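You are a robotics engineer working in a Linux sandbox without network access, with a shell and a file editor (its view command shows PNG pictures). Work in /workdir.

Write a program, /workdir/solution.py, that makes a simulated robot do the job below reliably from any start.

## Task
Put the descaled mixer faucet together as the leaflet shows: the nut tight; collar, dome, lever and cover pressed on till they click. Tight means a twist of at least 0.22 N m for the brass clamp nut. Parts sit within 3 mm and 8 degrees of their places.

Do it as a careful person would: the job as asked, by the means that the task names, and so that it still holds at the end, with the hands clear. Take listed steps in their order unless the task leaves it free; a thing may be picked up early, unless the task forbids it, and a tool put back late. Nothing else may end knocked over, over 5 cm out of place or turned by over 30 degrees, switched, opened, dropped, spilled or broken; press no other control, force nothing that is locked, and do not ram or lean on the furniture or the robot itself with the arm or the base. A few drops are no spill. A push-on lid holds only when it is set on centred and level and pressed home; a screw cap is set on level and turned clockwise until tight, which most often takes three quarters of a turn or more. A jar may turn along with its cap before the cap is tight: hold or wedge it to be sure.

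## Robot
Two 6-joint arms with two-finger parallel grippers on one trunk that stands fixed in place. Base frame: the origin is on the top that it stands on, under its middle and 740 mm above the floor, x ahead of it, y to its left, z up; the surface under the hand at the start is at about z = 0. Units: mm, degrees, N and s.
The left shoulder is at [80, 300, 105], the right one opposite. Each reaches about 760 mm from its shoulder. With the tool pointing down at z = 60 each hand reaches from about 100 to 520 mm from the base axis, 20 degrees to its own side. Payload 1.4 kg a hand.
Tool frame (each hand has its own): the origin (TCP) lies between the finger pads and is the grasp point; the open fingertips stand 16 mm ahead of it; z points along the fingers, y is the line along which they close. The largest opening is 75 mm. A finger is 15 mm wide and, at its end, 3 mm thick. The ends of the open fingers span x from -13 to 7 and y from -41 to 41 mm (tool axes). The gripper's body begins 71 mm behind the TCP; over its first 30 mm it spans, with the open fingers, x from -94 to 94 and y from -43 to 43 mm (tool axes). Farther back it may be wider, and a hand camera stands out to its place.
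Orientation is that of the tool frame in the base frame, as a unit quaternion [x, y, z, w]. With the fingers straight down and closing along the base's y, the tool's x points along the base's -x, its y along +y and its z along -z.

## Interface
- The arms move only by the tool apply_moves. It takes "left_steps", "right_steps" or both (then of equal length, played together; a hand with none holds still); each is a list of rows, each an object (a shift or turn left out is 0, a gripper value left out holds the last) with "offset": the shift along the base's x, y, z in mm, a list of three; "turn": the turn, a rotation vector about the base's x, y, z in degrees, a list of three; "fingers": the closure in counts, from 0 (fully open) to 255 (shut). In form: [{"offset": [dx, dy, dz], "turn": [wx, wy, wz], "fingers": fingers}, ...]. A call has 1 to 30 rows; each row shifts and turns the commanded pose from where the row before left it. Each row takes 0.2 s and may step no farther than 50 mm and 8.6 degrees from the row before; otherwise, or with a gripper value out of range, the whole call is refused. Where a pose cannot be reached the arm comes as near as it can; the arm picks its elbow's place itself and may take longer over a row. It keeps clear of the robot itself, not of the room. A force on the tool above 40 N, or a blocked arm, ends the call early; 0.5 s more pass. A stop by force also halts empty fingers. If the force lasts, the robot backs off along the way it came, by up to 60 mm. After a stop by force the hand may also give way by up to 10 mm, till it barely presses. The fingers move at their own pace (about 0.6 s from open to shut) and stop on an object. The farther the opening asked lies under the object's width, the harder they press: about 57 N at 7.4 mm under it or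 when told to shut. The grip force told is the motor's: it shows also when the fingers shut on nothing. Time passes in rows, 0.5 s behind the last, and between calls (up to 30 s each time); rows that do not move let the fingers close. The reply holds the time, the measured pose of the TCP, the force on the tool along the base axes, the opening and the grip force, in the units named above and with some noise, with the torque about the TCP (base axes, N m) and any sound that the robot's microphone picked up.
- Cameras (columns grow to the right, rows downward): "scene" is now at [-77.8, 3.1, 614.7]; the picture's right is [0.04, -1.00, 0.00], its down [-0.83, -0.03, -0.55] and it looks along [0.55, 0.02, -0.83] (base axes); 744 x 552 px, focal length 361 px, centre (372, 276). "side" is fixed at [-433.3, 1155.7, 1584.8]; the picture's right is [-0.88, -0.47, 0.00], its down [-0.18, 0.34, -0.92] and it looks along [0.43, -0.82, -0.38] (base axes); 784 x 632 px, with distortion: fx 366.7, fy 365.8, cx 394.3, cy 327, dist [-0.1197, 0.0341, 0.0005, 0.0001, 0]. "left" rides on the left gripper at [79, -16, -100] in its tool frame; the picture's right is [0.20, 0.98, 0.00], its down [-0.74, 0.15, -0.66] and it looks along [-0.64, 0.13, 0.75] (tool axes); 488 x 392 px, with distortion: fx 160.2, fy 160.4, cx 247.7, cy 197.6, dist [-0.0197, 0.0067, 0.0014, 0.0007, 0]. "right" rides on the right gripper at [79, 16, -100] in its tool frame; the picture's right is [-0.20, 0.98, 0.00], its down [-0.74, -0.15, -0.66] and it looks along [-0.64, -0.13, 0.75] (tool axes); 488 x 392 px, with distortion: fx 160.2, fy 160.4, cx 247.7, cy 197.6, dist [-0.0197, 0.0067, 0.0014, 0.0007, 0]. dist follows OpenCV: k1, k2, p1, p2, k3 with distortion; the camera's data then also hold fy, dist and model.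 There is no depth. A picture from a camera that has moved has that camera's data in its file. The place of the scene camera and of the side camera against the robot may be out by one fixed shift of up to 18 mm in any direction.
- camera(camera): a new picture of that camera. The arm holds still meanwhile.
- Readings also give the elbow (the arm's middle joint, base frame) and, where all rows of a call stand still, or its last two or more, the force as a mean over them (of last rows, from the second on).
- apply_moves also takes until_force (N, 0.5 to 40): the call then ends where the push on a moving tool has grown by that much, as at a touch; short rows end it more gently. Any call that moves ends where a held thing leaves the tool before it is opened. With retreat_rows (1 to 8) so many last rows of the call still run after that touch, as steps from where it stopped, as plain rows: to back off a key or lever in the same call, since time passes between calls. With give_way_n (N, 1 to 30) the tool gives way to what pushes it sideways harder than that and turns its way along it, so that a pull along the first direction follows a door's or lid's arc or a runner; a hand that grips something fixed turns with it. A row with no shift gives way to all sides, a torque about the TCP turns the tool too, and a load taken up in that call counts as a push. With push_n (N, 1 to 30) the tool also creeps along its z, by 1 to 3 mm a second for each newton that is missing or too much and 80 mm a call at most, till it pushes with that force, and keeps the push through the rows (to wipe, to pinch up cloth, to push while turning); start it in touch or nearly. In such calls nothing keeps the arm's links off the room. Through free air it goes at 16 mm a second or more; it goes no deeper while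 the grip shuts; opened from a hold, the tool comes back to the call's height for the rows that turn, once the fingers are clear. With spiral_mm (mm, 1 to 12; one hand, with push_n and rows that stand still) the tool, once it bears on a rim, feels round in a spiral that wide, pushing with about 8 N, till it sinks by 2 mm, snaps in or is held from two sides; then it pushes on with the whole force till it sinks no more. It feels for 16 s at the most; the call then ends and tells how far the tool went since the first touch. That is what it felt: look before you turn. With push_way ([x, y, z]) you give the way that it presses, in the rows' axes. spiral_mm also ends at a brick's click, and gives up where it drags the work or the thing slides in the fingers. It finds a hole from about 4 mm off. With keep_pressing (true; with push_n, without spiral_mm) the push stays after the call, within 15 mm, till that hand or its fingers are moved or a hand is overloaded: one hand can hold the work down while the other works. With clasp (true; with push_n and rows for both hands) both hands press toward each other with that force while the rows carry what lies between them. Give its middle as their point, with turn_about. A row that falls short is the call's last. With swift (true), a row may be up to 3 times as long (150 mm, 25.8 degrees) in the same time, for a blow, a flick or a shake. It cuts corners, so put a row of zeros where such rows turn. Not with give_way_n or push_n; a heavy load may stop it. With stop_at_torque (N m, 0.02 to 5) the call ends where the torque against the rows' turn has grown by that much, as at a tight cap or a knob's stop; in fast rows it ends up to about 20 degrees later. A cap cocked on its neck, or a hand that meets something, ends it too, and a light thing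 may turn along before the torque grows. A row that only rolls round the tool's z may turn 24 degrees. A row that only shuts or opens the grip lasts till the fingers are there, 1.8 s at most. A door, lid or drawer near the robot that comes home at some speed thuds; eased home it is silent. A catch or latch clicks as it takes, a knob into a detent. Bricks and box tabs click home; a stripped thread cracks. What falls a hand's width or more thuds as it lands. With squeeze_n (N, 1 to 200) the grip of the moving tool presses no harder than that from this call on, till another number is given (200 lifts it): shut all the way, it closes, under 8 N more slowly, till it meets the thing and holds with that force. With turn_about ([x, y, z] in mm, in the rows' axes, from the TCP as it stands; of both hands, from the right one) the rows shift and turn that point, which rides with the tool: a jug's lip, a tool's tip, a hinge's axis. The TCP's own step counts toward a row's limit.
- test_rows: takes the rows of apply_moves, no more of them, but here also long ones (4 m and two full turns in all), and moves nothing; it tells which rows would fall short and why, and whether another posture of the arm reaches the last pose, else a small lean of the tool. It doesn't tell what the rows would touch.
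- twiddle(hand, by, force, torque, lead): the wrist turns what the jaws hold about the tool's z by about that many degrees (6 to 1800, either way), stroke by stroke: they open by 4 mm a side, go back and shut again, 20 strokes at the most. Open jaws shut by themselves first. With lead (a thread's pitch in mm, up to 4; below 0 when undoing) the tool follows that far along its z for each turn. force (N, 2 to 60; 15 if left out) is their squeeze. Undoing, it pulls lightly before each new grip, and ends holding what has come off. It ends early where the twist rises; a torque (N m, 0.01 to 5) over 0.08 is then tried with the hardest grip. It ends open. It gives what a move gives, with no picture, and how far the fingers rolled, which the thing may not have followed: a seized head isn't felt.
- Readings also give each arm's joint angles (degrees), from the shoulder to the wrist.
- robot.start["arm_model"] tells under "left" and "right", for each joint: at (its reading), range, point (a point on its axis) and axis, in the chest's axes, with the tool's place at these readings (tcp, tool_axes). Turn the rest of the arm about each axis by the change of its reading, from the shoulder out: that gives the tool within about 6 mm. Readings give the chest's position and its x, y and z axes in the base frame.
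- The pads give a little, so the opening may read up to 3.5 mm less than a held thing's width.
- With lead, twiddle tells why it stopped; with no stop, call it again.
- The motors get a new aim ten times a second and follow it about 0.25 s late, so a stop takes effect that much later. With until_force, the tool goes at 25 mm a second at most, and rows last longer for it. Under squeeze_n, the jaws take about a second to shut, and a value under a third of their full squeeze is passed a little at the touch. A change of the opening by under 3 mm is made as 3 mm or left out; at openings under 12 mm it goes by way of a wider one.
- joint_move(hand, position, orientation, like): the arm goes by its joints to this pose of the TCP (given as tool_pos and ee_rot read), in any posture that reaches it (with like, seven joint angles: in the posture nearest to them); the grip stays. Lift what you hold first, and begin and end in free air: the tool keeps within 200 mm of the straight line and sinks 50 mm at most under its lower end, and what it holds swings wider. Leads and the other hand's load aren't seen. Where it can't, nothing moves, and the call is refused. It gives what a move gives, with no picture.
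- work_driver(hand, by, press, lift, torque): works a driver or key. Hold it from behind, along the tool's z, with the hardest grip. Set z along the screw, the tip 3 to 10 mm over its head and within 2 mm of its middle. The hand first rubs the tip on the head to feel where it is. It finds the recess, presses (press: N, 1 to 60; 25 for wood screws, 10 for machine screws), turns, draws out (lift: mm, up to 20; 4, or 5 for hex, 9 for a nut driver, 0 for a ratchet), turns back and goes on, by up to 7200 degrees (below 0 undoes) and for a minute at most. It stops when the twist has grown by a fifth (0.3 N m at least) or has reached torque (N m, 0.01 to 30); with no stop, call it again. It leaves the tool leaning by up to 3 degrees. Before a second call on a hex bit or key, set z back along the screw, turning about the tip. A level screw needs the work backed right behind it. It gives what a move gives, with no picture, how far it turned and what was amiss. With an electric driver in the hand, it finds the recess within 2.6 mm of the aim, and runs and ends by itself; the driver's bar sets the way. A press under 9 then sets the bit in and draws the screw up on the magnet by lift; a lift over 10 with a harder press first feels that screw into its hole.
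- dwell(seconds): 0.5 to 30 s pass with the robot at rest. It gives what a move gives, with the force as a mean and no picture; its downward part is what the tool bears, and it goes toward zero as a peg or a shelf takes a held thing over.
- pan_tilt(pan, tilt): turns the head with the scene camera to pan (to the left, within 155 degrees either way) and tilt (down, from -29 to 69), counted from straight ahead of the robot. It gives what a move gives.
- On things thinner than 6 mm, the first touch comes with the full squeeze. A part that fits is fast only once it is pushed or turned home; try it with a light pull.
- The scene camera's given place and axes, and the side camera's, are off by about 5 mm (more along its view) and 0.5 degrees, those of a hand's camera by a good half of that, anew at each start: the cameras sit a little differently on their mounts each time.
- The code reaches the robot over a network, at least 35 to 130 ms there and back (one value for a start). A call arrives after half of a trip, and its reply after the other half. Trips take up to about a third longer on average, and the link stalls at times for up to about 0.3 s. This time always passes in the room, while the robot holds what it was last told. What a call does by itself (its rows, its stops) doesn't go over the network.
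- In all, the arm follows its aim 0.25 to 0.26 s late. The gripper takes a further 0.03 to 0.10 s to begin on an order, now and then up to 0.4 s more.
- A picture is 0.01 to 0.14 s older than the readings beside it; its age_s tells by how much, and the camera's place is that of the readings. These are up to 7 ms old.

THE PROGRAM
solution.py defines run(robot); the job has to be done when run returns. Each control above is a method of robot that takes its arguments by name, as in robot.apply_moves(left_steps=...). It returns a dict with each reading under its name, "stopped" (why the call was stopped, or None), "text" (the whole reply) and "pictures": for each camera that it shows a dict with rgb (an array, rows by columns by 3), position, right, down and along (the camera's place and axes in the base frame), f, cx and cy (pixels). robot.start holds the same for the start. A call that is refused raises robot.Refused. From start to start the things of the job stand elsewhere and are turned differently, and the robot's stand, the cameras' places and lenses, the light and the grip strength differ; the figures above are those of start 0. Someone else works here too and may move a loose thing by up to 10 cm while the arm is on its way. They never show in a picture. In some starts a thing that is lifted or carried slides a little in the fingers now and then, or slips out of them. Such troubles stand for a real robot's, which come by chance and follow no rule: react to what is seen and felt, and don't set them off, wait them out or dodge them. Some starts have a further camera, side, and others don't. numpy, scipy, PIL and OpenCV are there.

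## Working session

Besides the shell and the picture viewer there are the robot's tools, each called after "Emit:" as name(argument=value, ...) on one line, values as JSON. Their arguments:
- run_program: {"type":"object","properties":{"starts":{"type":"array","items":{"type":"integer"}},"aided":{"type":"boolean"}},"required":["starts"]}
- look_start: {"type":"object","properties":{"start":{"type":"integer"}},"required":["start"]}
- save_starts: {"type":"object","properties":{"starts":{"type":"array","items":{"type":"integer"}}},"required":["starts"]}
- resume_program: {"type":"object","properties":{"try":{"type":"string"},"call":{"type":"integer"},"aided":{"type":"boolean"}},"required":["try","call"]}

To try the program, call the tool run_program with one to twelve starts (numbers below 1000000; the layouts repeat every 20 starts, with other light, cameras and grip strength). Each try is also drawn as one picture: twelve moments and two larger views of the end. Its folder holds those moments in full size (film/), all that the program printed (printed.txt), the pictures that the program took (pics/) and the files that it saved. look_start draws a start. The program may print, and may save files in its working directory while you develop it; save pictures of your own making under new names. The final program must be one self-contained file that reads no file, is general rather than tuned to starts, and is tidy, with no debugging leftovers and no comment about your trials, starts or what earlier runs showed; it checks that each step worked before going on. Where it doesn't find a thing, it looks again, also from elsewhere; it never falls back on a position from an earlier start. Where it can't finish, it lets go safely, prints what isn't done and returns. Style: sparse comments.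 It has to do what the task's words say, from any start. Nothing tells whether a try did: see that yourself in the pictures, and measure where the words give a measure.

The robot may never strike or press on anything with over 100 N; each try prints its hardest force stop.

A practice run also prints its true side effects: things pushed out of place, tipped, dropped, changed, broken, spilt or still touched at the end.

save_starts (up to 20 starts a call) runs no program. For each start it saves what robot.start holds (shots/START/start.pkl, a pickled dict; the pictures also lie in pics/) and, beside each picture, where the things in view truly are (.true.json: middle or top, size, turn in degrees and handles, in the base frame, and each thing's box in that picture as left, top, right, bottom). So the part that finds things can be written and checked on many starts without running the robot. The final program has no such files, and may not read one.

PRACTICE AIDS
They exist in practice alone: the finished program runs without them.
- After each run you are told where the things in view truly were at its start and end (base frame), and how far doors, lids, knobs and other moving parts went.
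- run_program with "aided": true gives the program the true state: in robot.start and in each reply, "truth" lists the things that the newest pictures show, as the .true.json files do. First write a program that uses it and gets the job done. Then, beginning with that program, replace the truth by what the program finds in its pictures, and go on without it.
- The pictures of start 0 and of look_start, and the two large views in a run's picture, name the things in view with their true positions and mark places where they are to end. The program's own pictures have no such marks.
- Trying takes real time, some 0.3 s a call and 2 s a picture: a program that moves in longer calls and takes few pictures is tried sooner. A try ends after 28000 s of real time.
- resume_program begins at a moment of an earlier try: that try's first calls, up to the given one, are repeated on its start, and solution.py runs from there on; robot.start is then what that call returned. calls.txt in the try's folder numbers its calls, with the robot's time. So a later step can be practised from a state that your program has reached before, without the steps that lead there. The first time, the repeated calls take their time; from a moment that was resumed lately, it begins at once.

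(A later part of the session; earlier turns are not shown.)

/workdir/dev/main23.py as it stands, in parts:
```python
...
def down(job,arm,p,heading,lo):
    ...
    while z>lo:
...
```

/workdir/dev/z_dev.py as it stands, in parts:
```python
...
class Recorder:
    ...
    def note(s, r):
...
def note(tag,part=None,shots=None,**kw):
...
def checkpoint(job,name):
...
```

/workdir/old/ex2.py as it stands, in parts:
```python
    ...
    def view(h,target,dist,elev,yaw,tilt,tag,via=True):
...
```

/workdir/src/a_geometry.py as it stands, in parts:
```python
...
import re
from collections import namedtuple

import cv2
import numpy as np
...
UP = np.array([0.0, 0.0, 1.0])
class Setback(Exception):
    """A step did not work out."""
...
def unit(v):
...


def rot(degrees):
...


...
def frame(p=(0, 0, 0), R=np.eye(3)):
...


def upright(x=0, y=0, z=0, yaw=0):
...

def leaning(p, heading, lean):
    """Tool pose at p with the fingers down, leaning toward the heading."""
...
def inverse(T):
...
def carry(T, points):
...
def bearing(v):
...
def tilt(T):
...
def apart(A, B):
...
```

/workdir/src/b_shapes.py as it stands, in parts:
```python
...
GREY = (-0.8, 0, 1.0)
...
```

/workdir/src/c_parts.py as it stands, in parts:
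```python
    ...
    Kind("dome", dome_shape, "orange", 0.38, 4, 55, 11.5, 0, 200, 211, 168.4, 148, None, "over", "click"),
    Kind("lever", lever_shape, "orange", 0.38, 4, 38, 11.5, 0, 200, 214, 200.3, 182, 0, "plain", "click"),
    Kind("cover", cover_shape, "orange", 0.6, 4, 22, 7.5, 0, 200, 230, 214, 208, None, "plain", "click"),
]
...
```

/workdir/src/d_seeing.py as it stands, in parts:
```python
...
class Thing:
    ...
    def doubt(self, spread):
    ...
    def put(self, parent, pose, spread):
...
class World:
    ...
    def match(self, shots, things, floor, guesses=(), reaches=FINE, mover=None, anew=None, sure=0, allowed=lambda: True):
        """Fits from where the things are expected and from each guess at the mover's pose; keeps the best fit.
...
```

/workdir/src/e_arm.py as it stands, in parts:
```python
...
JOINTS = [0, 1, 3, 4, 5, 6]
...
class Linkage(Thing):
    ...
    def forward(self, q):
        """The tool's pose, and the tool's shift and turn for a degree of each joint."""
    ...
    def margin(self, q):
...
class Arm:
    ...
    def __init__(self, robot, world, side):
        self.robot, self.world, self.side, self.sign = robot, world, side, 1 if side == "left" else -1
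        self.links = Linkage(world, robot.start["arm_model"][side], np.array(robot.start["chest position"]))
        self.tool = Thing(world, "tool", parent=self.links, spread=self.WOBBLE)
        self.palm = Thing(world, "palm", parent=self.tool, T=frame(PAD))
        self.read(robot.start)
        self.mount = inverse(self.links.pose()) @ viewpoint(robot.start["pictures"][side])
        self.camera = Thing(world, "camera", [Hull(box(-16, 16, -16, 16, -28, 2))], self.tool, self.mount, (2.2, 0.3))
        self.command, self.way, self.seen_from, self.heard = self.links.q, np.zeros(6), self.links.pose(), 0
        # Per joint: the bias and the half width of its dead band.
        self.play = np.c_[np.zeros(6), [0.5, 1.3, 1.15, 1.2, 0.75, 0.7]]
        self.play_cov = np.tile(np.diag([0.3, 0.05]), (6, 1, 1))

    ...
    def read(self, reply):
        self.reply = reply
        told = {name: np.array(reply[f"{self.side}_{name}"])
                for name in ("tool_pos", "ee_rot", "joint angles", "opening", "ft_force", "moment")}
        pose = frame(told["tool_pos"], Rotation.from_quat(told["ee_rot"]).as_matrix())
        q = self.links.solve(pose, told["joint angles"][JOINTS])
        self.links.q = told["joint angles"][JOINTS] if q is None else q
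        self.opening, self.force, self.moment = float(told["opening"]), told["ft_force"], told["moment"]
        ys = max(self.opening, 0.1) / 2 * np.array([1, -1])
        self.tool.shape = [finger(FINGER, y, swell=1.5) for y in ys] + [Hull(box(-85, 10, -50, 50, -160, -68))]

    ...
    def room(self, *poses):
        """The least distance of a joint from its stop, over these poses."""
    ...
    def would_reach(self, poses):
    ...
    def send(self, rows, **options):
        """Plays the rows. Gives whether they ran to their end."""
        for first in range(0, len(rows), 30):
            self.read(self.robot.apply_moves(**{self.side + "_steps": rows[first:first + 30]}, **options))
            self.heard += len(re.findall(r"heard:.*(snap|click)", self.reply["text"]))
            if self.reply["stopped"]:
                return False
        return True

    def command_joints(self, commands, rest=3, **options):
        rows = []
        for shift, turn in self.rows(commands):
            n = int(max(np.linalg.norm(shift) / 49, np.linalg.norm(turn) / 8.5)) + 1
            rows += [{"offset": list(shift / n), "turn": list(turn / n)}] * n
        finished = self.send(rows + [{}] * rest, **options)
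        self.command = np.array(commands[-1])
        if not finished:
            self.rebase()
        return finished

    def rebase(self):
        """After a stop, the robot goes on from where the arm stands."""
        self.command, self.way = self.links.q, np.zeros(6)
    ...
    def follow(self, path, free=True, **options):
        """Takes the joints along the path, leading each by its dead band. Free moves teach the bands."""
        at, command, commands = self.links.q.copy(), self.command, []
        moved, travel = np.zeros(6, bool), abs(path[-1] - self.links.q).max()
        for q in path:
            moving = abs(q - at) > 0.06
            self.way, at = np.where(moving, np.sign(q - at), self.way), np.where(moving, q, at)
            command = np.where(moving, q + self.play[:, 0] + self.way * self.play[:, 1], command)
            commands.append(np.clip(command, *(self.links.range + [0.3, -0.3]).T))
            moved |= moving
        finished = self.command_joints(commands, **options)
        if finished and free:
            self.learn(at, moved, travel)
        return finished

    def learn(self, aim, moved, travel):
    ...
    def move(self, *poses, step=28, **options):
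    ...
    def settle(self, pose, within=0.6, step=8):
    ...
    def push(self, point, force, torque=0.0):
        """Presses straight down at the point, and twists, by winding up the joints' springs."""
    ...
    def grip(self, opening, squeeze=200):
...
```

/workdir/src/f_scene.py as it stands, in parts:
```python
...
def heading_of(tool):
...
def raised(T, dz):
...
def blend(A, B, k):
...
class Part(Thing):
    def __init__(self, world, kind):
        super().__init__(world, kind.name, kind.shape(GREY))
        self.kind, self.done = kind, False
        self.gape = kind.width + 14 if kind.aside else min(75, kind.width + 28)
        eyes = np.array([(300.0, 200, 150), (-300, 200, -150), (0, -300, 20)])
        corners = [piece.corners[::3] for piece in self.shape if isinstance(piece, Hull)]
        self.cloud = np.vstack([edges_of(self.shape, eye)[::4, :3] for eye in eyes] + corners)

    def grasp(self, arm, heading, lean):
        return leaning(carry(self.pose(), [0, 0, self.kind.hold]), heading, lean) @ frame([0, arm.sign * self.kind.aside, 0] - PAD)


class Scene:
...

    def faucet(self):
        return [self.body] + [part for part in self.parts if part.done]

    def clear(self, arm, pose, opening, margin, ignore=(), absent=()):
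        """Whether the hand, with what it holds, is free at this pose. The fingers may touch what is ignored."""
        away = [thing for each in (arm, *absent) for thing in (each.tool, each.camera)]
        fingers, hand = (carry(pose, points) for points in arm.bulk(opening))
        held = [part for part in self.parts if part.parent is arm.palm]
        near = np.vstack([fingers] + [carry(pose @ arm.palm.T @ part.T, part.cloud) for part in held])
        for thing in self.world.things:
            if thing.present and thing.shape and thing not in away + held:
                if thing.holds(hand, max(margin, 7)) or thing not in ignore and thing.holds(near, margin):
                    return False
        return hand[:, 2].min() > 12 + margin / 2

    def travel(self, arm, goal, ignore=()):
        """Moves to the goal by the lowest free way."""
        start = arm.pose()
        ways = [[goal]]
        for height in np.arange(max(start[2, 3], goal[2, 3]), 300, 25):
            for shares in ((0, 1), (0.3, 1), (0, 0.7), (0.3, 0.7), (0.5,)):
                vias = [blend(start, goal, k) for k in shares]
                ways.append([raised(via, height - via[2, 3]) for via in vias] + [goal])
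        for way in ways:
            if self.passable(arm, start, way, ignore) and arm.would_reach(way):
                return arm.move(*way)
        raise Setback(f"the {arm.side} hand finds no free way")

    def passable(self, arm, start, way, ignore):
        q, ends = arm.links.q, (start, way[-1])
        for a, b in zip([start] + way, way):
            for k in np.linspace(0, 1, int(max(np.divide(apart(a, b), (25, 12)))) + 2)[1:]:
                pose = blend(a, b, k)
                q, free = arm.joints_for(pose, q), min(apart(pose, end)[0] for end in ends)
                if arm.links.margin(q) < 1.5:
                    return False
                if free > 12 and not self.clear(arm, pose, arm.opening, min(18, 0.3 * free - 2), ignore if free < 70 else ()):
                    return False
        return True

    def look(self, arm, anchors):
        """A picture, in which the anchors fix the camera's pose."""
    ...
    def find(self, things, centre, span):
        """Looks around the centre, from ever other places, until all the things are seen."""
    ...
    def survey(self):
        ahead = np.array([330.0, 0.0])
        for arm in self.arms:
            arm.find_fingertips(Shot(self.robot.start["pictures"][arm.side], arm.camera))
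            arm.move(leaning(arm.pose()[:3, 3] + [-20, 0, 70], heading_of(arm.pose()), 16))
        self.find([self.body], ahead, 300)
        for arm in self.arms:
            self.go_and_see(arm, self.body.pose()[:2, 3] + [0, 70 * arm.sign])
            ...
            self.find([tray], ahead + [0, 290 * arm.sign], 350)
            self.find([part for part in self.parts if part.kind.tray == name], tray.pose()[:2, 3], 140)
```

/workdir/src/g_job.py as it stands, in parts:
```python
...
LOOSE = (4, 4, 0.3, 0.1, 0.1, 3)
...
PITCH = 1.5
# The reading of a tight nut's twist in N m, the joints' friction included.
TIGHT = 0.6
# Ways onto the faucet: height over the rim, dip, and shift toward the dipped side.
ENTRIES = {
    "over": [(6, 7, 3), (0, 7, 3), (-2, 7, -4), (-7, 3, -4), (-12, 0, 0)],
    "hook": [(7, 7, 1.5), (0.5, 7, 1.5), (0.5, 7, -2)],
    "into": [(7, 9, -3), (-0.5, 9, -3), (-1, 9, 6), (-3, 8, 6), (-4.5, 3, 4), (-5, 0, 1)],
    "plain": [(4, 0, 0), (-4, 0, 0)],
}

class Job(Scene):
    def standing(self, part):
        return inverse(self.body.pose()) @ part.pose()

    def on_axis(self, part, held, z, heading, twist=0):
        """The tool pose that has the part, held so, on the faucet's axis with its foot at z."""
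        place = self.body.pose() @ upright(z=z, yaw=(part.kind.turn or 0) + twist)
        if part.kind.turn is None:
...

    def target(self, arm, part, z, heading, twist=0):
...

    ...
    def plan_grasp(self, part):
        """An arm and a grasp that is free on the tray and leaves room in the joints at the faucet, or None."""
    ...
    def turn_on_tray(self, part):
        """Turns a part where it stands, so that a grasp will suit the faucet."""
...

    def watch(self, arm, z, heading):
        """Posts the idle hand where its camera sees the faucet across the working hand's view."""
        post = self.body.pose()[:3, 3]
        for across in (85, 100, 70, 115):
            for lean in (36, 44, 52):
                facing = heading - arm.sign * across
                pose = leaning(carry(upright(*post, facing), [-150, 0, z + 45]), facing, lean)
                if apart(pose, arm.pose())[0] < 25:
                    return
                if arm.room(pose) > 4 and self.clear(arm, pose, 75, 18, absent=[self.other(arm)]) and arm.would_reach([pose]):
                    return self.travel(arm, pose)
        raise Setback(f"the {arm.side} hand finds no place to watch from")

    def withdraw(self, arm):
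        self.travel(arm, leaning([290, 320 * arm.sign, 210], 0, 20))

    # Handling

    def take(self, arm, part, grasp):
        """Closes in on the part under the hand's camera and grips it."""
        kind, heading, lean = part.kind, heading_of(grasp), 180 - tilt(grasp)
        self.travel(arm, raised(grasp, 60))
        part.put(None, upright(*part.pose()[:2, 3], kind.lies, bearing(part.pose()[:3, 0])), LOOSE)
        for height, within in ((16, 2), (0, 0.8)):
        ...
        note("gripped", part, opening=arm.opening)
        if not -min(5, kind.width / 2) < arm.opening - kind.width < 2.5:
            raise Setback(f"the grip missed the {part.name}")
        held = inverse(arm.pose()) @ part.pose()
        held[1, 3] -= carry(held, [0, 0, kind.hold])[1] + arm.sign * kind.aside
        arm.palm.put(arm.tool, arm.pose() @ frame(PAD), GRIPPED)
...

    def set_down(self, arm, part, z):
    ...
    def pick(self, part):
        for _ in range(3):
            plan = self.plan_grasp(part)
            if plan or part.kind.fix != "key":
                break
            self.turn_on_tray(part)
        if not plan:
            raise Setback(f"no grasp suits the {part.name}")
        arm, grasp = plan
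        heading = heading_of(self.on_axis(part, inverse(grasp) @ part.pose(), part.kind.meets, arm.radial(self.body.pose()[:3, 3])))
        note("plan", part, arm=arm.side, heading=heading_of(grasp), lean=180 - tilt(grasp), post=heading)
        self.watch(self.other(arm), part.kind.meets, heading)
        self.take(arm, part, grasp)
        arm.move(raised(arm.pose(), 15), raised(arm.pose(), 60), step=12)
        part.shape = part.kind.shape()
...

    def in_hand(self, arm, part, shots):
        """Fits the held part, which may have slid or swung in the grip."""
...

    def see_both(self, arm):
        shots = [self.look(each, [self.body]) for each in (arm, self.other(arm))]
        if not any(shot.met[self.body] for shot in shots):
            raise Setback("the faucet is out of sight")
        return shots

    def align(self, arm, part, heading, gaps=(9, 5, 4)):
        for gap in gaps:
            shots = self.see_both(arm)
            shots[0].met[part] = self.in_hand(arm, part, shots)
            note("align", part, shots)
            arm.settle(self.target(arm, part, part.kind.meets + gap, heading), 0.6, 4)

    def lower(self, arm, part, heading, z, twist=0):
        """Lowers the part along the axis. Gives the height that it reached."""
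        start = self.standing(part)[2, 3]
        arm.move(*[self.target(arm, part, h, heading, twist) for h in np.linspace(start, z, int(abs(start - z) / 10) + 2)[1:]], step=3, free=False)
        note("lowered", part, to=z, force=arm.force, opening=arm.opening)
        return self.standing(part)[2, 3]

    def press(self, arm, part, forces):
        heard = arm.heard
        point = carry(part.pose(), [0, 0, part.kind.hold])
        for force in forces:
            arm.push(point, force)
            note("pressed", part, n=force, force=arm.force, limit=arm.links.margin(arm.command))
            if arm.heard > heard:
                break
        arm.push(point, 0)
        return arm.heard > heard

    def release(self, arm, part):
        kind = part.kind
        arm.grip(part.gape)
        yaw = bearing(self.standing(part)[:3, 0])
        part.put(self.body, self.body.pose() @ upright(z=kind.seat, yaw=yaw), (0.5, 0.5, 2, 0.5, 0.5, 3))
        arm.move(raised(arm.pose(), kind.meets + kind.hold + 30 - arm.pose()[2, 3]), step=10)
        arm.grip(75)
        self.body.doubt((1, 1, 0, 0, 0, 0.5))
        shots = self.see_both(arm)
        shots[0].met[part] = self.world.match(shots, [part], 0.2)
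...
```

```bash
cd /workdir && python - <<'E'
p='src/e_arm.py'; s=open(p).read()
a=s.index('        pose = frame(told["tool_pos"]'); b=s.index('        self.opening, self.force')
s=s[:a]+'''        q = told["joint angles"][JOINTS]
        T, jacobian = self.links.forward(q)
        self.links.q = q + np.linalg.pinv(jacobian[:3]) @ (told["tool_pos"] - T[:3, 3])
'''+s[b:]
s=s.replace('''("tool_pos", "ee_rot", "joint angles",''','''("tool_pos", "joint angles",''')
s=s.replace('''            if self.reply["stopped"]:
                return False''','''            if self.reply["stopped"] or "out of reach" in self.reply["text"]:
                return False''')
s=s.replace('''        if not finished:
            self.rebase()
        return finished
''','''        if not finished:
            self.rebase()
        if "left the tool" in str(self.reply["stopped"]):
            raise Setback(f"the {self.side} hand lost what it held")
        return finished
''')
s=s.replace('''        if finished and free:
            self.learn(at, moved, travel)
''','''        if free and self.reply["stopped"]:
            raise Setback(f"the {self.side} hand met something")
        if free and finished:
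            self.learn(at, moved, travel)
''')
open(p,'w').write(s)

p='src/f_scene.py'; s=open(p).read()
a=s.index('    def travel('); b=s.index('    def passable(')
s=s[:a]+'''    def travel(self, arm, goal):
        """Moves to the goal by the lowest free way. An idle hand that bars all ways steps aside."""
        start, other = arm.pose(), self.other(arm)
        ways = [[goal]]
        for height in np.arange(max(start[2, 3], goal[2, 3]), 300, 25):
            for shares in ((0, 1), (0.3, 1), (0, 0.7), (0.3, 0.7), (0.5,)):
                vias = [blend(start, goal, k) for k in shares]
                ways.append([raised(via, height - via[2, 3]) for via in vias] + [goal])
        for way in ways:
            if self.passable(arm, start, way) and arm.would_reach(way):
                return arm.move(*way)
        if self.held(other) or min(apart(other.pose(), other.home)[0], apart(goal, arm.home)[0]) < 30:
            raise Setback(f"the {arm.side} hand finds no free way")
        self.withdraw(other)
        return self.travel(arm, goal)

    def withdraw(self, arm):
        if apart(arm.pose(), arm.home)[0] > 25:
            self.travel(arm, arm.home)

'''+s[b:]
s=s.replace("def passable(self, arm, start, way, ignore):","def passable(self, arm, start, way):").replace("min(18, 0.3 * free - 2), ignore if free < 70 else ()):","min(18, 0.3 * free - 2)):")
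s=s.replace('''    def faucet(self):''','''    def held(self, arm):
        return [part for part in self.parts if part.parent is arm.palm]

    def faucet(self):''').replace("        held = [part for part in self.parts if part.parent is arm.palm]\n","        held = self.held(arm)\n")
s=s.replace('''            self.find([part for part in self.parts if part.kind.tray == name], tray.pose()[:2, 3], 140)
''','''            self.find([part for part in self.parts if part.kind.tray == name], tray.pose()[:2, 3], 170)
''')
open(p,'w').write(s)
p='src/e_arm.py'; s=open(p).read()
s=s.replace('''        self.read(robot.start)
''','''        self.home = leaning([290, 320 * self.sign, 210], 0, 20)
        self.read(robot.start)
''')
open(p,'w').write(s)
p='src/c_parts.py'; s=open(p).read()
s=s.replace('214, 200.3, 182, 0,','214, 200.3, 183, 0,').replace('230, 214, 208,','230, 215, 209.2,')
open(p,'w').write(s)

p='src/g_job.py'; s=open(p).read()
a=s.index('    def watch('); b=s.index('    # Handling')
s=s[:a]+'''    def watch(self, arm, z, heading):
        """Posts the idle hand where its camera sees the faucet across the working hand's view."""
        post = self.body.pose()[:3, 3]
        for across in (85, 100, 70, 115):
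            for lean in (36, 44, 52):
                facing = heading - arm.sign * across
                pose = leaning(carry(upright(*post, facing), [-150, 0, z + 45]), facing, lean)
                if apart(pose, arm.pose())[0] < 25:
                    return
                if arm.room(pose) > 4 and self.clear(arm, pose, 75, 18, absent=[self.other(arm)]) and arm.would_reach([pose]):
                    with suppress(Setback):
                        return self.travel(arm, pose)
        self.withdraw(arm)

'''+s[b:]
s=s.replace('''        if not -min(5, kind.width / 2) < arm.opening - kind.width < 2.5:
            raise''','''        if not part.fills(arm.opening):
            raise''')
s=s.replace('''        kind, heading, lean = part.kind, heading_of(grasp), 180 - tilt(grasp)
''','''        kind, heading, lean = part.kind, heading_of(grasp), 180 - tilt(grasp)
        self.worker = arm
''')
s=s.replace('''        held = inverse(arm.pose()) @ part.pose()
''','''        held, part.taken_from = inverse(arm.pose()) @ part.pose(), part.pose()
''')
s=s.replace('''        for _ in range(3):
            plan = self.plan_grasp(part)
            if plan or part.kind.fix != "key":
                break
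            self.turn_on_tray(part)
        if not plan:
            raise Setback(f"no grasp suits the {part.name}")
''','''        plan = self.plan_grasp(part)
        if not plan:
            for arm in self.arms:
                self.withdraw(arm)
            plan = self.plan_grasp(part)
        for _ in range(3):
            if not plan and part.kind.turn is not None:
                self.turn_on_tray(part)
                plan = self.plan_grasp(part)
        if not plan:
            raise Setback(f"no grasp suits the {part.name}")
''')
a=s.index('    def see_both(')
s=s[:a]+'''    def see_both(self, arm):
        shots = [self.look(each, [self.body]) for each in (arm, self.other(arm))]
        if not any(shot.met[self.body] for shot in shots):
            raise Setback("the faucet is out of sight")
        return shots

    # Starting a part on the faucet

    def align(self, arm, part, heading, gaps):
        for gap in gaps:
            self.watch(self.other(arm), part.kind.meets, heading)
            shots = self.see_both(arm)
            shots[0].met[part] = self.in_hand(arm, part, shots)
            note("align", part, shots)
            if not part.fills(arm.opening):
                raise Setback(f"the {part.name} slipped")
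            arm.settle(self.target(arm, part, part.kind.meets + gap, heading), 0.6, 4)

    def tipped(self, arm, part, heading, dz, angle, shift):
        """The tool pose with the part over its place, one side dipped and shifted that way."""
        z = part.kind.meets + dz
        level, foot = self.target(arm, part, z, heading), carry(self.body.pose(), [0, 0, z])
        sides = {"hook": -arm.sign * level[:3, 1], "into": unit(level[:3, 2] * [1, 1, 0])}
        side = sides.get(part.kind.entry, -unit(level[:3, 2] * [1, 1, 0]))
        return frame(foot + shift * side, rot(angle * np.cross(UP, side))) @ frame(-foot) @ level

    def engage(self, arm, part, heading, aside):
        """Dips one edge past the rim, draws it against the wall there, and levels the part going down."""
        offset = frame(rot([0, 0, heading]) @ [*aside, 0])
        way = [offset @ self.tipped(arm, part, heading, *pose) for pose in ENTRIES[part.kind.entry]]
        if not arm.would_reach(way):
            self.withdraw(self.other(arm))
        arm.settle(way[0], 0.8, 3)
        arm.move(*way[1:], step=2, free=False)

    def lower(self, arm, part, heading, z, twist=0):
        """Takes the part along the axis to this height."""
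        start = self.standing(part)[2, 3]
        arm.move(*[self.target(arm, part, h, heading, twist) for h in np.linspace(start, z, int(abs(start - z) / 10) + 2)[1:]], step=3, free=False)

    def depth(self, arm, part):
        """How far the held part is seen to have passed the rim; 0 where it lies askew."""
        shot = self.look(arm, [self.body])
        shot.met[part] = self.in_hand(arm, part, [shot])
        note("depth", part, [shot], opening=arm.opening)
        at = self.standing(part)
        return (part.kind.meets - at[2, 3]) * (tilt(at) < 8)

    def sinks(self, arm, part, heading):
        """Eases the engaged part in. Gives the twist at which it went, or None."""
        kind, first = part.kind, ENTRIES[part.kind.entry][-1][0]
        tries = [(dz, 0) for dz in range(first, -14, -4)] + [(-11, twist) for twist in (4, -4, 8, -8) if kind.fix == "key"]
        for dz, twist in tries:
            if (dz, twist) != tries[0]:
                self.lower(arm, part, heading, kind.meets + dz, twist)
            if self.depth(arm, part) > (6 if kind.fix == "key" else 3):
                return twist
            if tilt(self.standing(part)) > 8:
                break
        return None

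    def start(self, arm, part, heading):
        """Starts the part; where it stays on the rim, it is lifted and aimed anew. Gives its twist."""
        for aside in ((0, 0), (0, 0), (2, 0), (-2, 0), (0, 1.5), (0, -1.5)):
            self.align(arm, part, heading, (9, 6))
            self.engage(arm, part, heading, aside)
            twist = 0 if part.kind.fix == "drop" else self.sinks(arm, part, heading)
            if twist is not None:
                return twist
            note("BLOCKED", part)
            arm.move(raised(arm.pose(), 14), step=4, free=False)
        raise Setback(f"the {part.name} does not go on")

    # Making it fast

    def press(self, arm, point, forces):
        """Presses ever harder until it clicks."""
        for force in forces:
            if arm.heard:
                break
            arm.push(point, force)
            note("pressed", n=force, z=arm.pose()[2, 3], force=arm.force[2], limit=arm.links.margin(arm.command))
        arm.push(point, 0)

    def screw_down(self, arm, part):
        """Turns the nut clockwise in strokes about the post until it is tight."""
        self.withdraw(self.other(arm))
        z, idle, span = self.standing(part)[2, 3], [], []
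        for way in (5, -5):
            headings = [heading_of(arm.pose())]
            for heading in headings[0] + way * np.arange(1, 30):
                pose = self.target(arm, part, z - 4, heading)
                if arm.room(pose) < 4 or not self.clear(arm, pose, 75, 4, [part, *self.faucet()]):
                    break
                headings.append(heading)
            while len(headings) > 1 and not arm.would_reach([self.target(arm, part, z - 4, heading) for heading in headings[::-3][::-1]]):
                headings.pop()
            span.append(headings[-1])
        first, last = span[0], span[1] + 10
        for _ in range(int(2500 / max(first - last, 20))):
            if self.stroke(arm, part, z - 1.5, last, idle):
                return
            z = max(z - PITCH * (first - last) / 360, part.kind.seat)
            arm.grip(75)
            arm.move(*[self.target(arm, part, z, heading) for heading in np.linspace(last, first, 9)[1:]], step=16)
            self.body.doubt((0.5, 0.5, 0, 0, 0, 1))
            note("regrip", part, [self.look(arm, [self.body])], z=z, span=[first, last], idle=idle[-1] if idle else 0)
            arm.settle(self.target(arm, part, z, first), 1.5)
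            arm.grip(0)
        raise Setback("the nut does not get tight")

    def stroke(self, arm, part, z, last, idle):
        """One stroke. Where the twist rises over that of the idle strokes, small steps tell whether the nut is tight."""
        for _ in range(6):
            friction, start = np.median(idle or [0.15]), heading_of(arm.pose())
            if start < last + 4:
                break
            arc = [self.target(arm, part, z, heading) for heading in np.linspace(start, last, 9)[1:]]
            if arm.move(*arc, step=7, free=False, stop_at_torque=TIGHT) and arm.moment[2] < friction + 0.15:
                idle.append(arm.moment[2])
                break
            start = heading_of(arm.pose())
            for k in range(1, 8):
                arm.move(self.target(arm, part, z, start - 1.5 * k), free=False)
                note("feel", heading=start - 1.5 * k, at=heading_of(arm.pose()), m=arm.moment[2] / 10)
                if arm.moment[2] > friction + TIGHT:
                    arm.push(arm.pose()[:3, 3], 0)
                    return True
                if k > 3 and arm.moment[2] < friction + 0.1:
                    break
        return False

    def release(self, arm, part):
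        """Lets go of the part and looks whether it sits in its place."""
        kind = part.kind
        arm.grip(part.gape)
        yaw = bearing(self.standing(part)[:3, 0])
        part.put(self.body, self.body.pose() @ upright(z=kind.seat, yaw=yaw), (0.5, 0.5, 2, 0.5, 0.5, 3))
        arm.move(raised(arm.pose(), kind.meets + kind.hold + 30 - arm.pose()[2, 3]), step=10)
        arm.grip(75)
        self.body.doubt((2, 2, 0, 0, 0, 3) if kind.fix == "screw" else (1, 1, 0, 0, 0, 0.5))
        self.watch(self.other(arm), kind.meets, heading_of(arm.pose()))
        shots = self.see_both(arm)
        shots[0].met[part] = self.world.match(shots, [part], 0.2)
        note("released", part, shots, heard=arm.heard)

    def fit_part(self, part):
        kind = part.kind
        arm, heading = self.pick(part)
        self.travel(arm, self.target(arm, part, kind.hover, heading))
        checkpoint(self, f"{self.parts.index(part)}a")
        arm.heard = 0
        twist = self.start(arm, part, heading)
        if kind.fix == "slide":
            self.lower(arm, part, heading, kind.seat + 8)
        elif kind.fix == "screw":
            self.screw_down(arm, part)
        elif kind.fix != "drop":
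            self.lower(arm, part, heading, kind.seat - 2, twist)
            self.press(arm, carry(part.pose(), [0, 0, kind.hold]), (5, 12, 18, 24, 30) if kind.fix == "click" else (5,))
        self.release(arm, part)
        part.done = True

    # When a step goes wrong

    def put_back(self, arm, part):
        rise = part.kind.hover - self.standing(part)[2, 3] if np.hypot(*self.standing(part)[:2, 3]) < 60 else 0
        arm.move(raised(arm.pose(), max(rise, 5)), step=6, free=False)
        self.travel(arm, raised(part.taken_from, 40) @ inverse(arm.palm.T @ part.T))
        self.set_down(arm, part, part.taken_from[2, 3])

    def recover(self, part):
        """Frees the hand and finds the part again."""
        arm = self.worker
        if self.held(arm) and part.fills(arm.opening):
            return self.put_back(arm, part)
        last = part.pose()[:2, 3]
        if part.parent is not None or arm.opening < 60:
            part.put(None, upright(*last, 0, bearing(part.pose()[:3, 0])), LOOSE)
            part.present, part.shape = False, part.kind.shape(GREY)
        arm.grip(max(part.gape, arm.opening))
        arm.move(raised(arm.pose(), np.clip(200 - arm.pose()[2, 3], 10, 60)), step=10, free=False)
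        arm.grip(75)
        if not part.present:
            self.find([part], last, 150)

    def install(self, part):
        for attempt in range(5):
            try:
                if attempt:
                    self.recover(part)
                return self.fit_part(part)
            except Setback as setback:
                trouble = setback
                note("SETBACK " + str(setback))
        raise trouble

'''
s=s.replace('''# The reading of a tight nut's twist in N m, the joints' friction included.
TIGHT = 0.6''','''# The twist in N m, over the joints' friction, at which the nut counts as tight.
TIGHT = 0.35''')
s=s.replace('''class Job(Scene):
''','''class Job(Scene):
    def __init__(self, robot):
        super().__init__(robot)
        self.worker = self.arms[0]

''')
s=s.replace('''    "plain": [(4, 0, 0), (-4, 0, 0)],''','''    "plain": [(4, 0, 0), (-5, 0, 0)],
    "catch": [(5, 10, 3), (-2, 10, 3), (-2.5, 10, -4), (-4, 4, -3), (-5, 0, -1)],''')
open(p,'w').write(s)
p='src/f_scene.py'; s=open(p).read()
s=s.replace('''    def grasp(self, arm''','''    def fills(self, opening):
        return -min(5, self.kind.width / 2) < opening - self.kind.width < 2.5

    def grasp(self, arm''').replace("self.kind, self.done = kind, False","self.kind, self.done, self.taken_from = kind, False, None")
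open(p,'w').write(s)
p='src/a_geometry.py'; s=open(p).read()
s=s.replace("from collections import namedtuple\n","from collections import namedtuple\nfrom contextlib import suppress\n")
open(p,'w').write(s)
E
cat > dev/main1.py <<'E'
def trial(job,p,n):
    arm,heading=job.pick(p); job.travel(arm,job.target(arm,p,p.kind.hover,heading)); job.align(arm,p,heading,(9,)); kind=p.kind
    for entry,aside in n:
        p.kind=kind._replace(entry=entry); job.align(arm,p,heading,(6,)); job.engage(arm,p,heading,aside); r=job.sinks(arm,p,heading)
        note('TRIAL',p,entry=entry,aside=aside,ok=str(r is not None),heard=arm.heard)
        arm.move(raised(arm.pose(),kind.meets+12-job.standing(p)[2,3]),step=4,free=False)
    p.kind=kind; arm.heard=0; twist=job.start(arm,p,heading); job.lower(arm,p,heading,kind.seat-2,twist)
    job.press(arm,carry(p.pose(),[0,0,kind.hold]),(5,12,18,24,30)); job.release(arm,p); p.done=True
def main(job):
    start=int(os.getcwd().split('start')[-1]); job.survey(); checkpoint(job,'s')
    if start>=100:
        job.install(job.parts[6]); job.install(job.parts[9]); checkpoint(job,9)
        trial(job,job.parts[10],[(e,a) for a in ((0,0),(1.5,0),(-1.5,0),(0,1.2),(0,-1.2),(0,0)) for e in ('plain','catch')]); return
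    for k,p in enumerate(job.parts): job.install(p); checkpoint(job,k)
    for arm in job.arms: job.withdraw(arm)
E
./build.sh main1 && cd dev && export OMP_NUM_THREADS=1 OPENBLAS_NUM_THREADS=1 && python replay.py main4 024_start0 2>&1 | tail -3; ./lg.sh re_024_start0 . 12 170
```

```text
[375] plan leve at [345.5 250.2 1.2] t0.0 y178.1 arm=left heading=-19.9 lean=26.0 post=-44.3
[381] approach leve at [344. 251.4 3.9] t0.0 y178.7 TRUE [341 255 4] t0 y-180 | oran.73 leve.68 #1
[387] approach leve at [343.8 251.5 3.8] t0.0 y178.8 TRUE [341 255 4] t0 y-180 | oran.63 leve.65 #2
[393] gripped leve at [343.8 251.5 3.8] t0.0 y178.8 opening=36.8
[395] lifted leve at [342.1 252.4 62.1] t0.6 y179.8 palm [0 0 0][0 -1 0] TRUE [338 256 62] t0 y-180 | leve.66 #3 opening=36.8
[399] align leve on [4. -4. 214.1] t1.3 y1.0 palm [0 0 0][0 -1 0] TRUE [5 -3 214] t0 y-0 | body.59 dome.64 leve.60 | body.74 dome.57 #4
[405] align leve on [2.8 -2. 215.1] t1.6 y0.7 palm [0 0 0][0 -1 0] TRUE [4 -1 215] t0 y-0 | body.60 dome.60 leve.61 | body.74 dome.56 #5
wall 6 cpu 6
```

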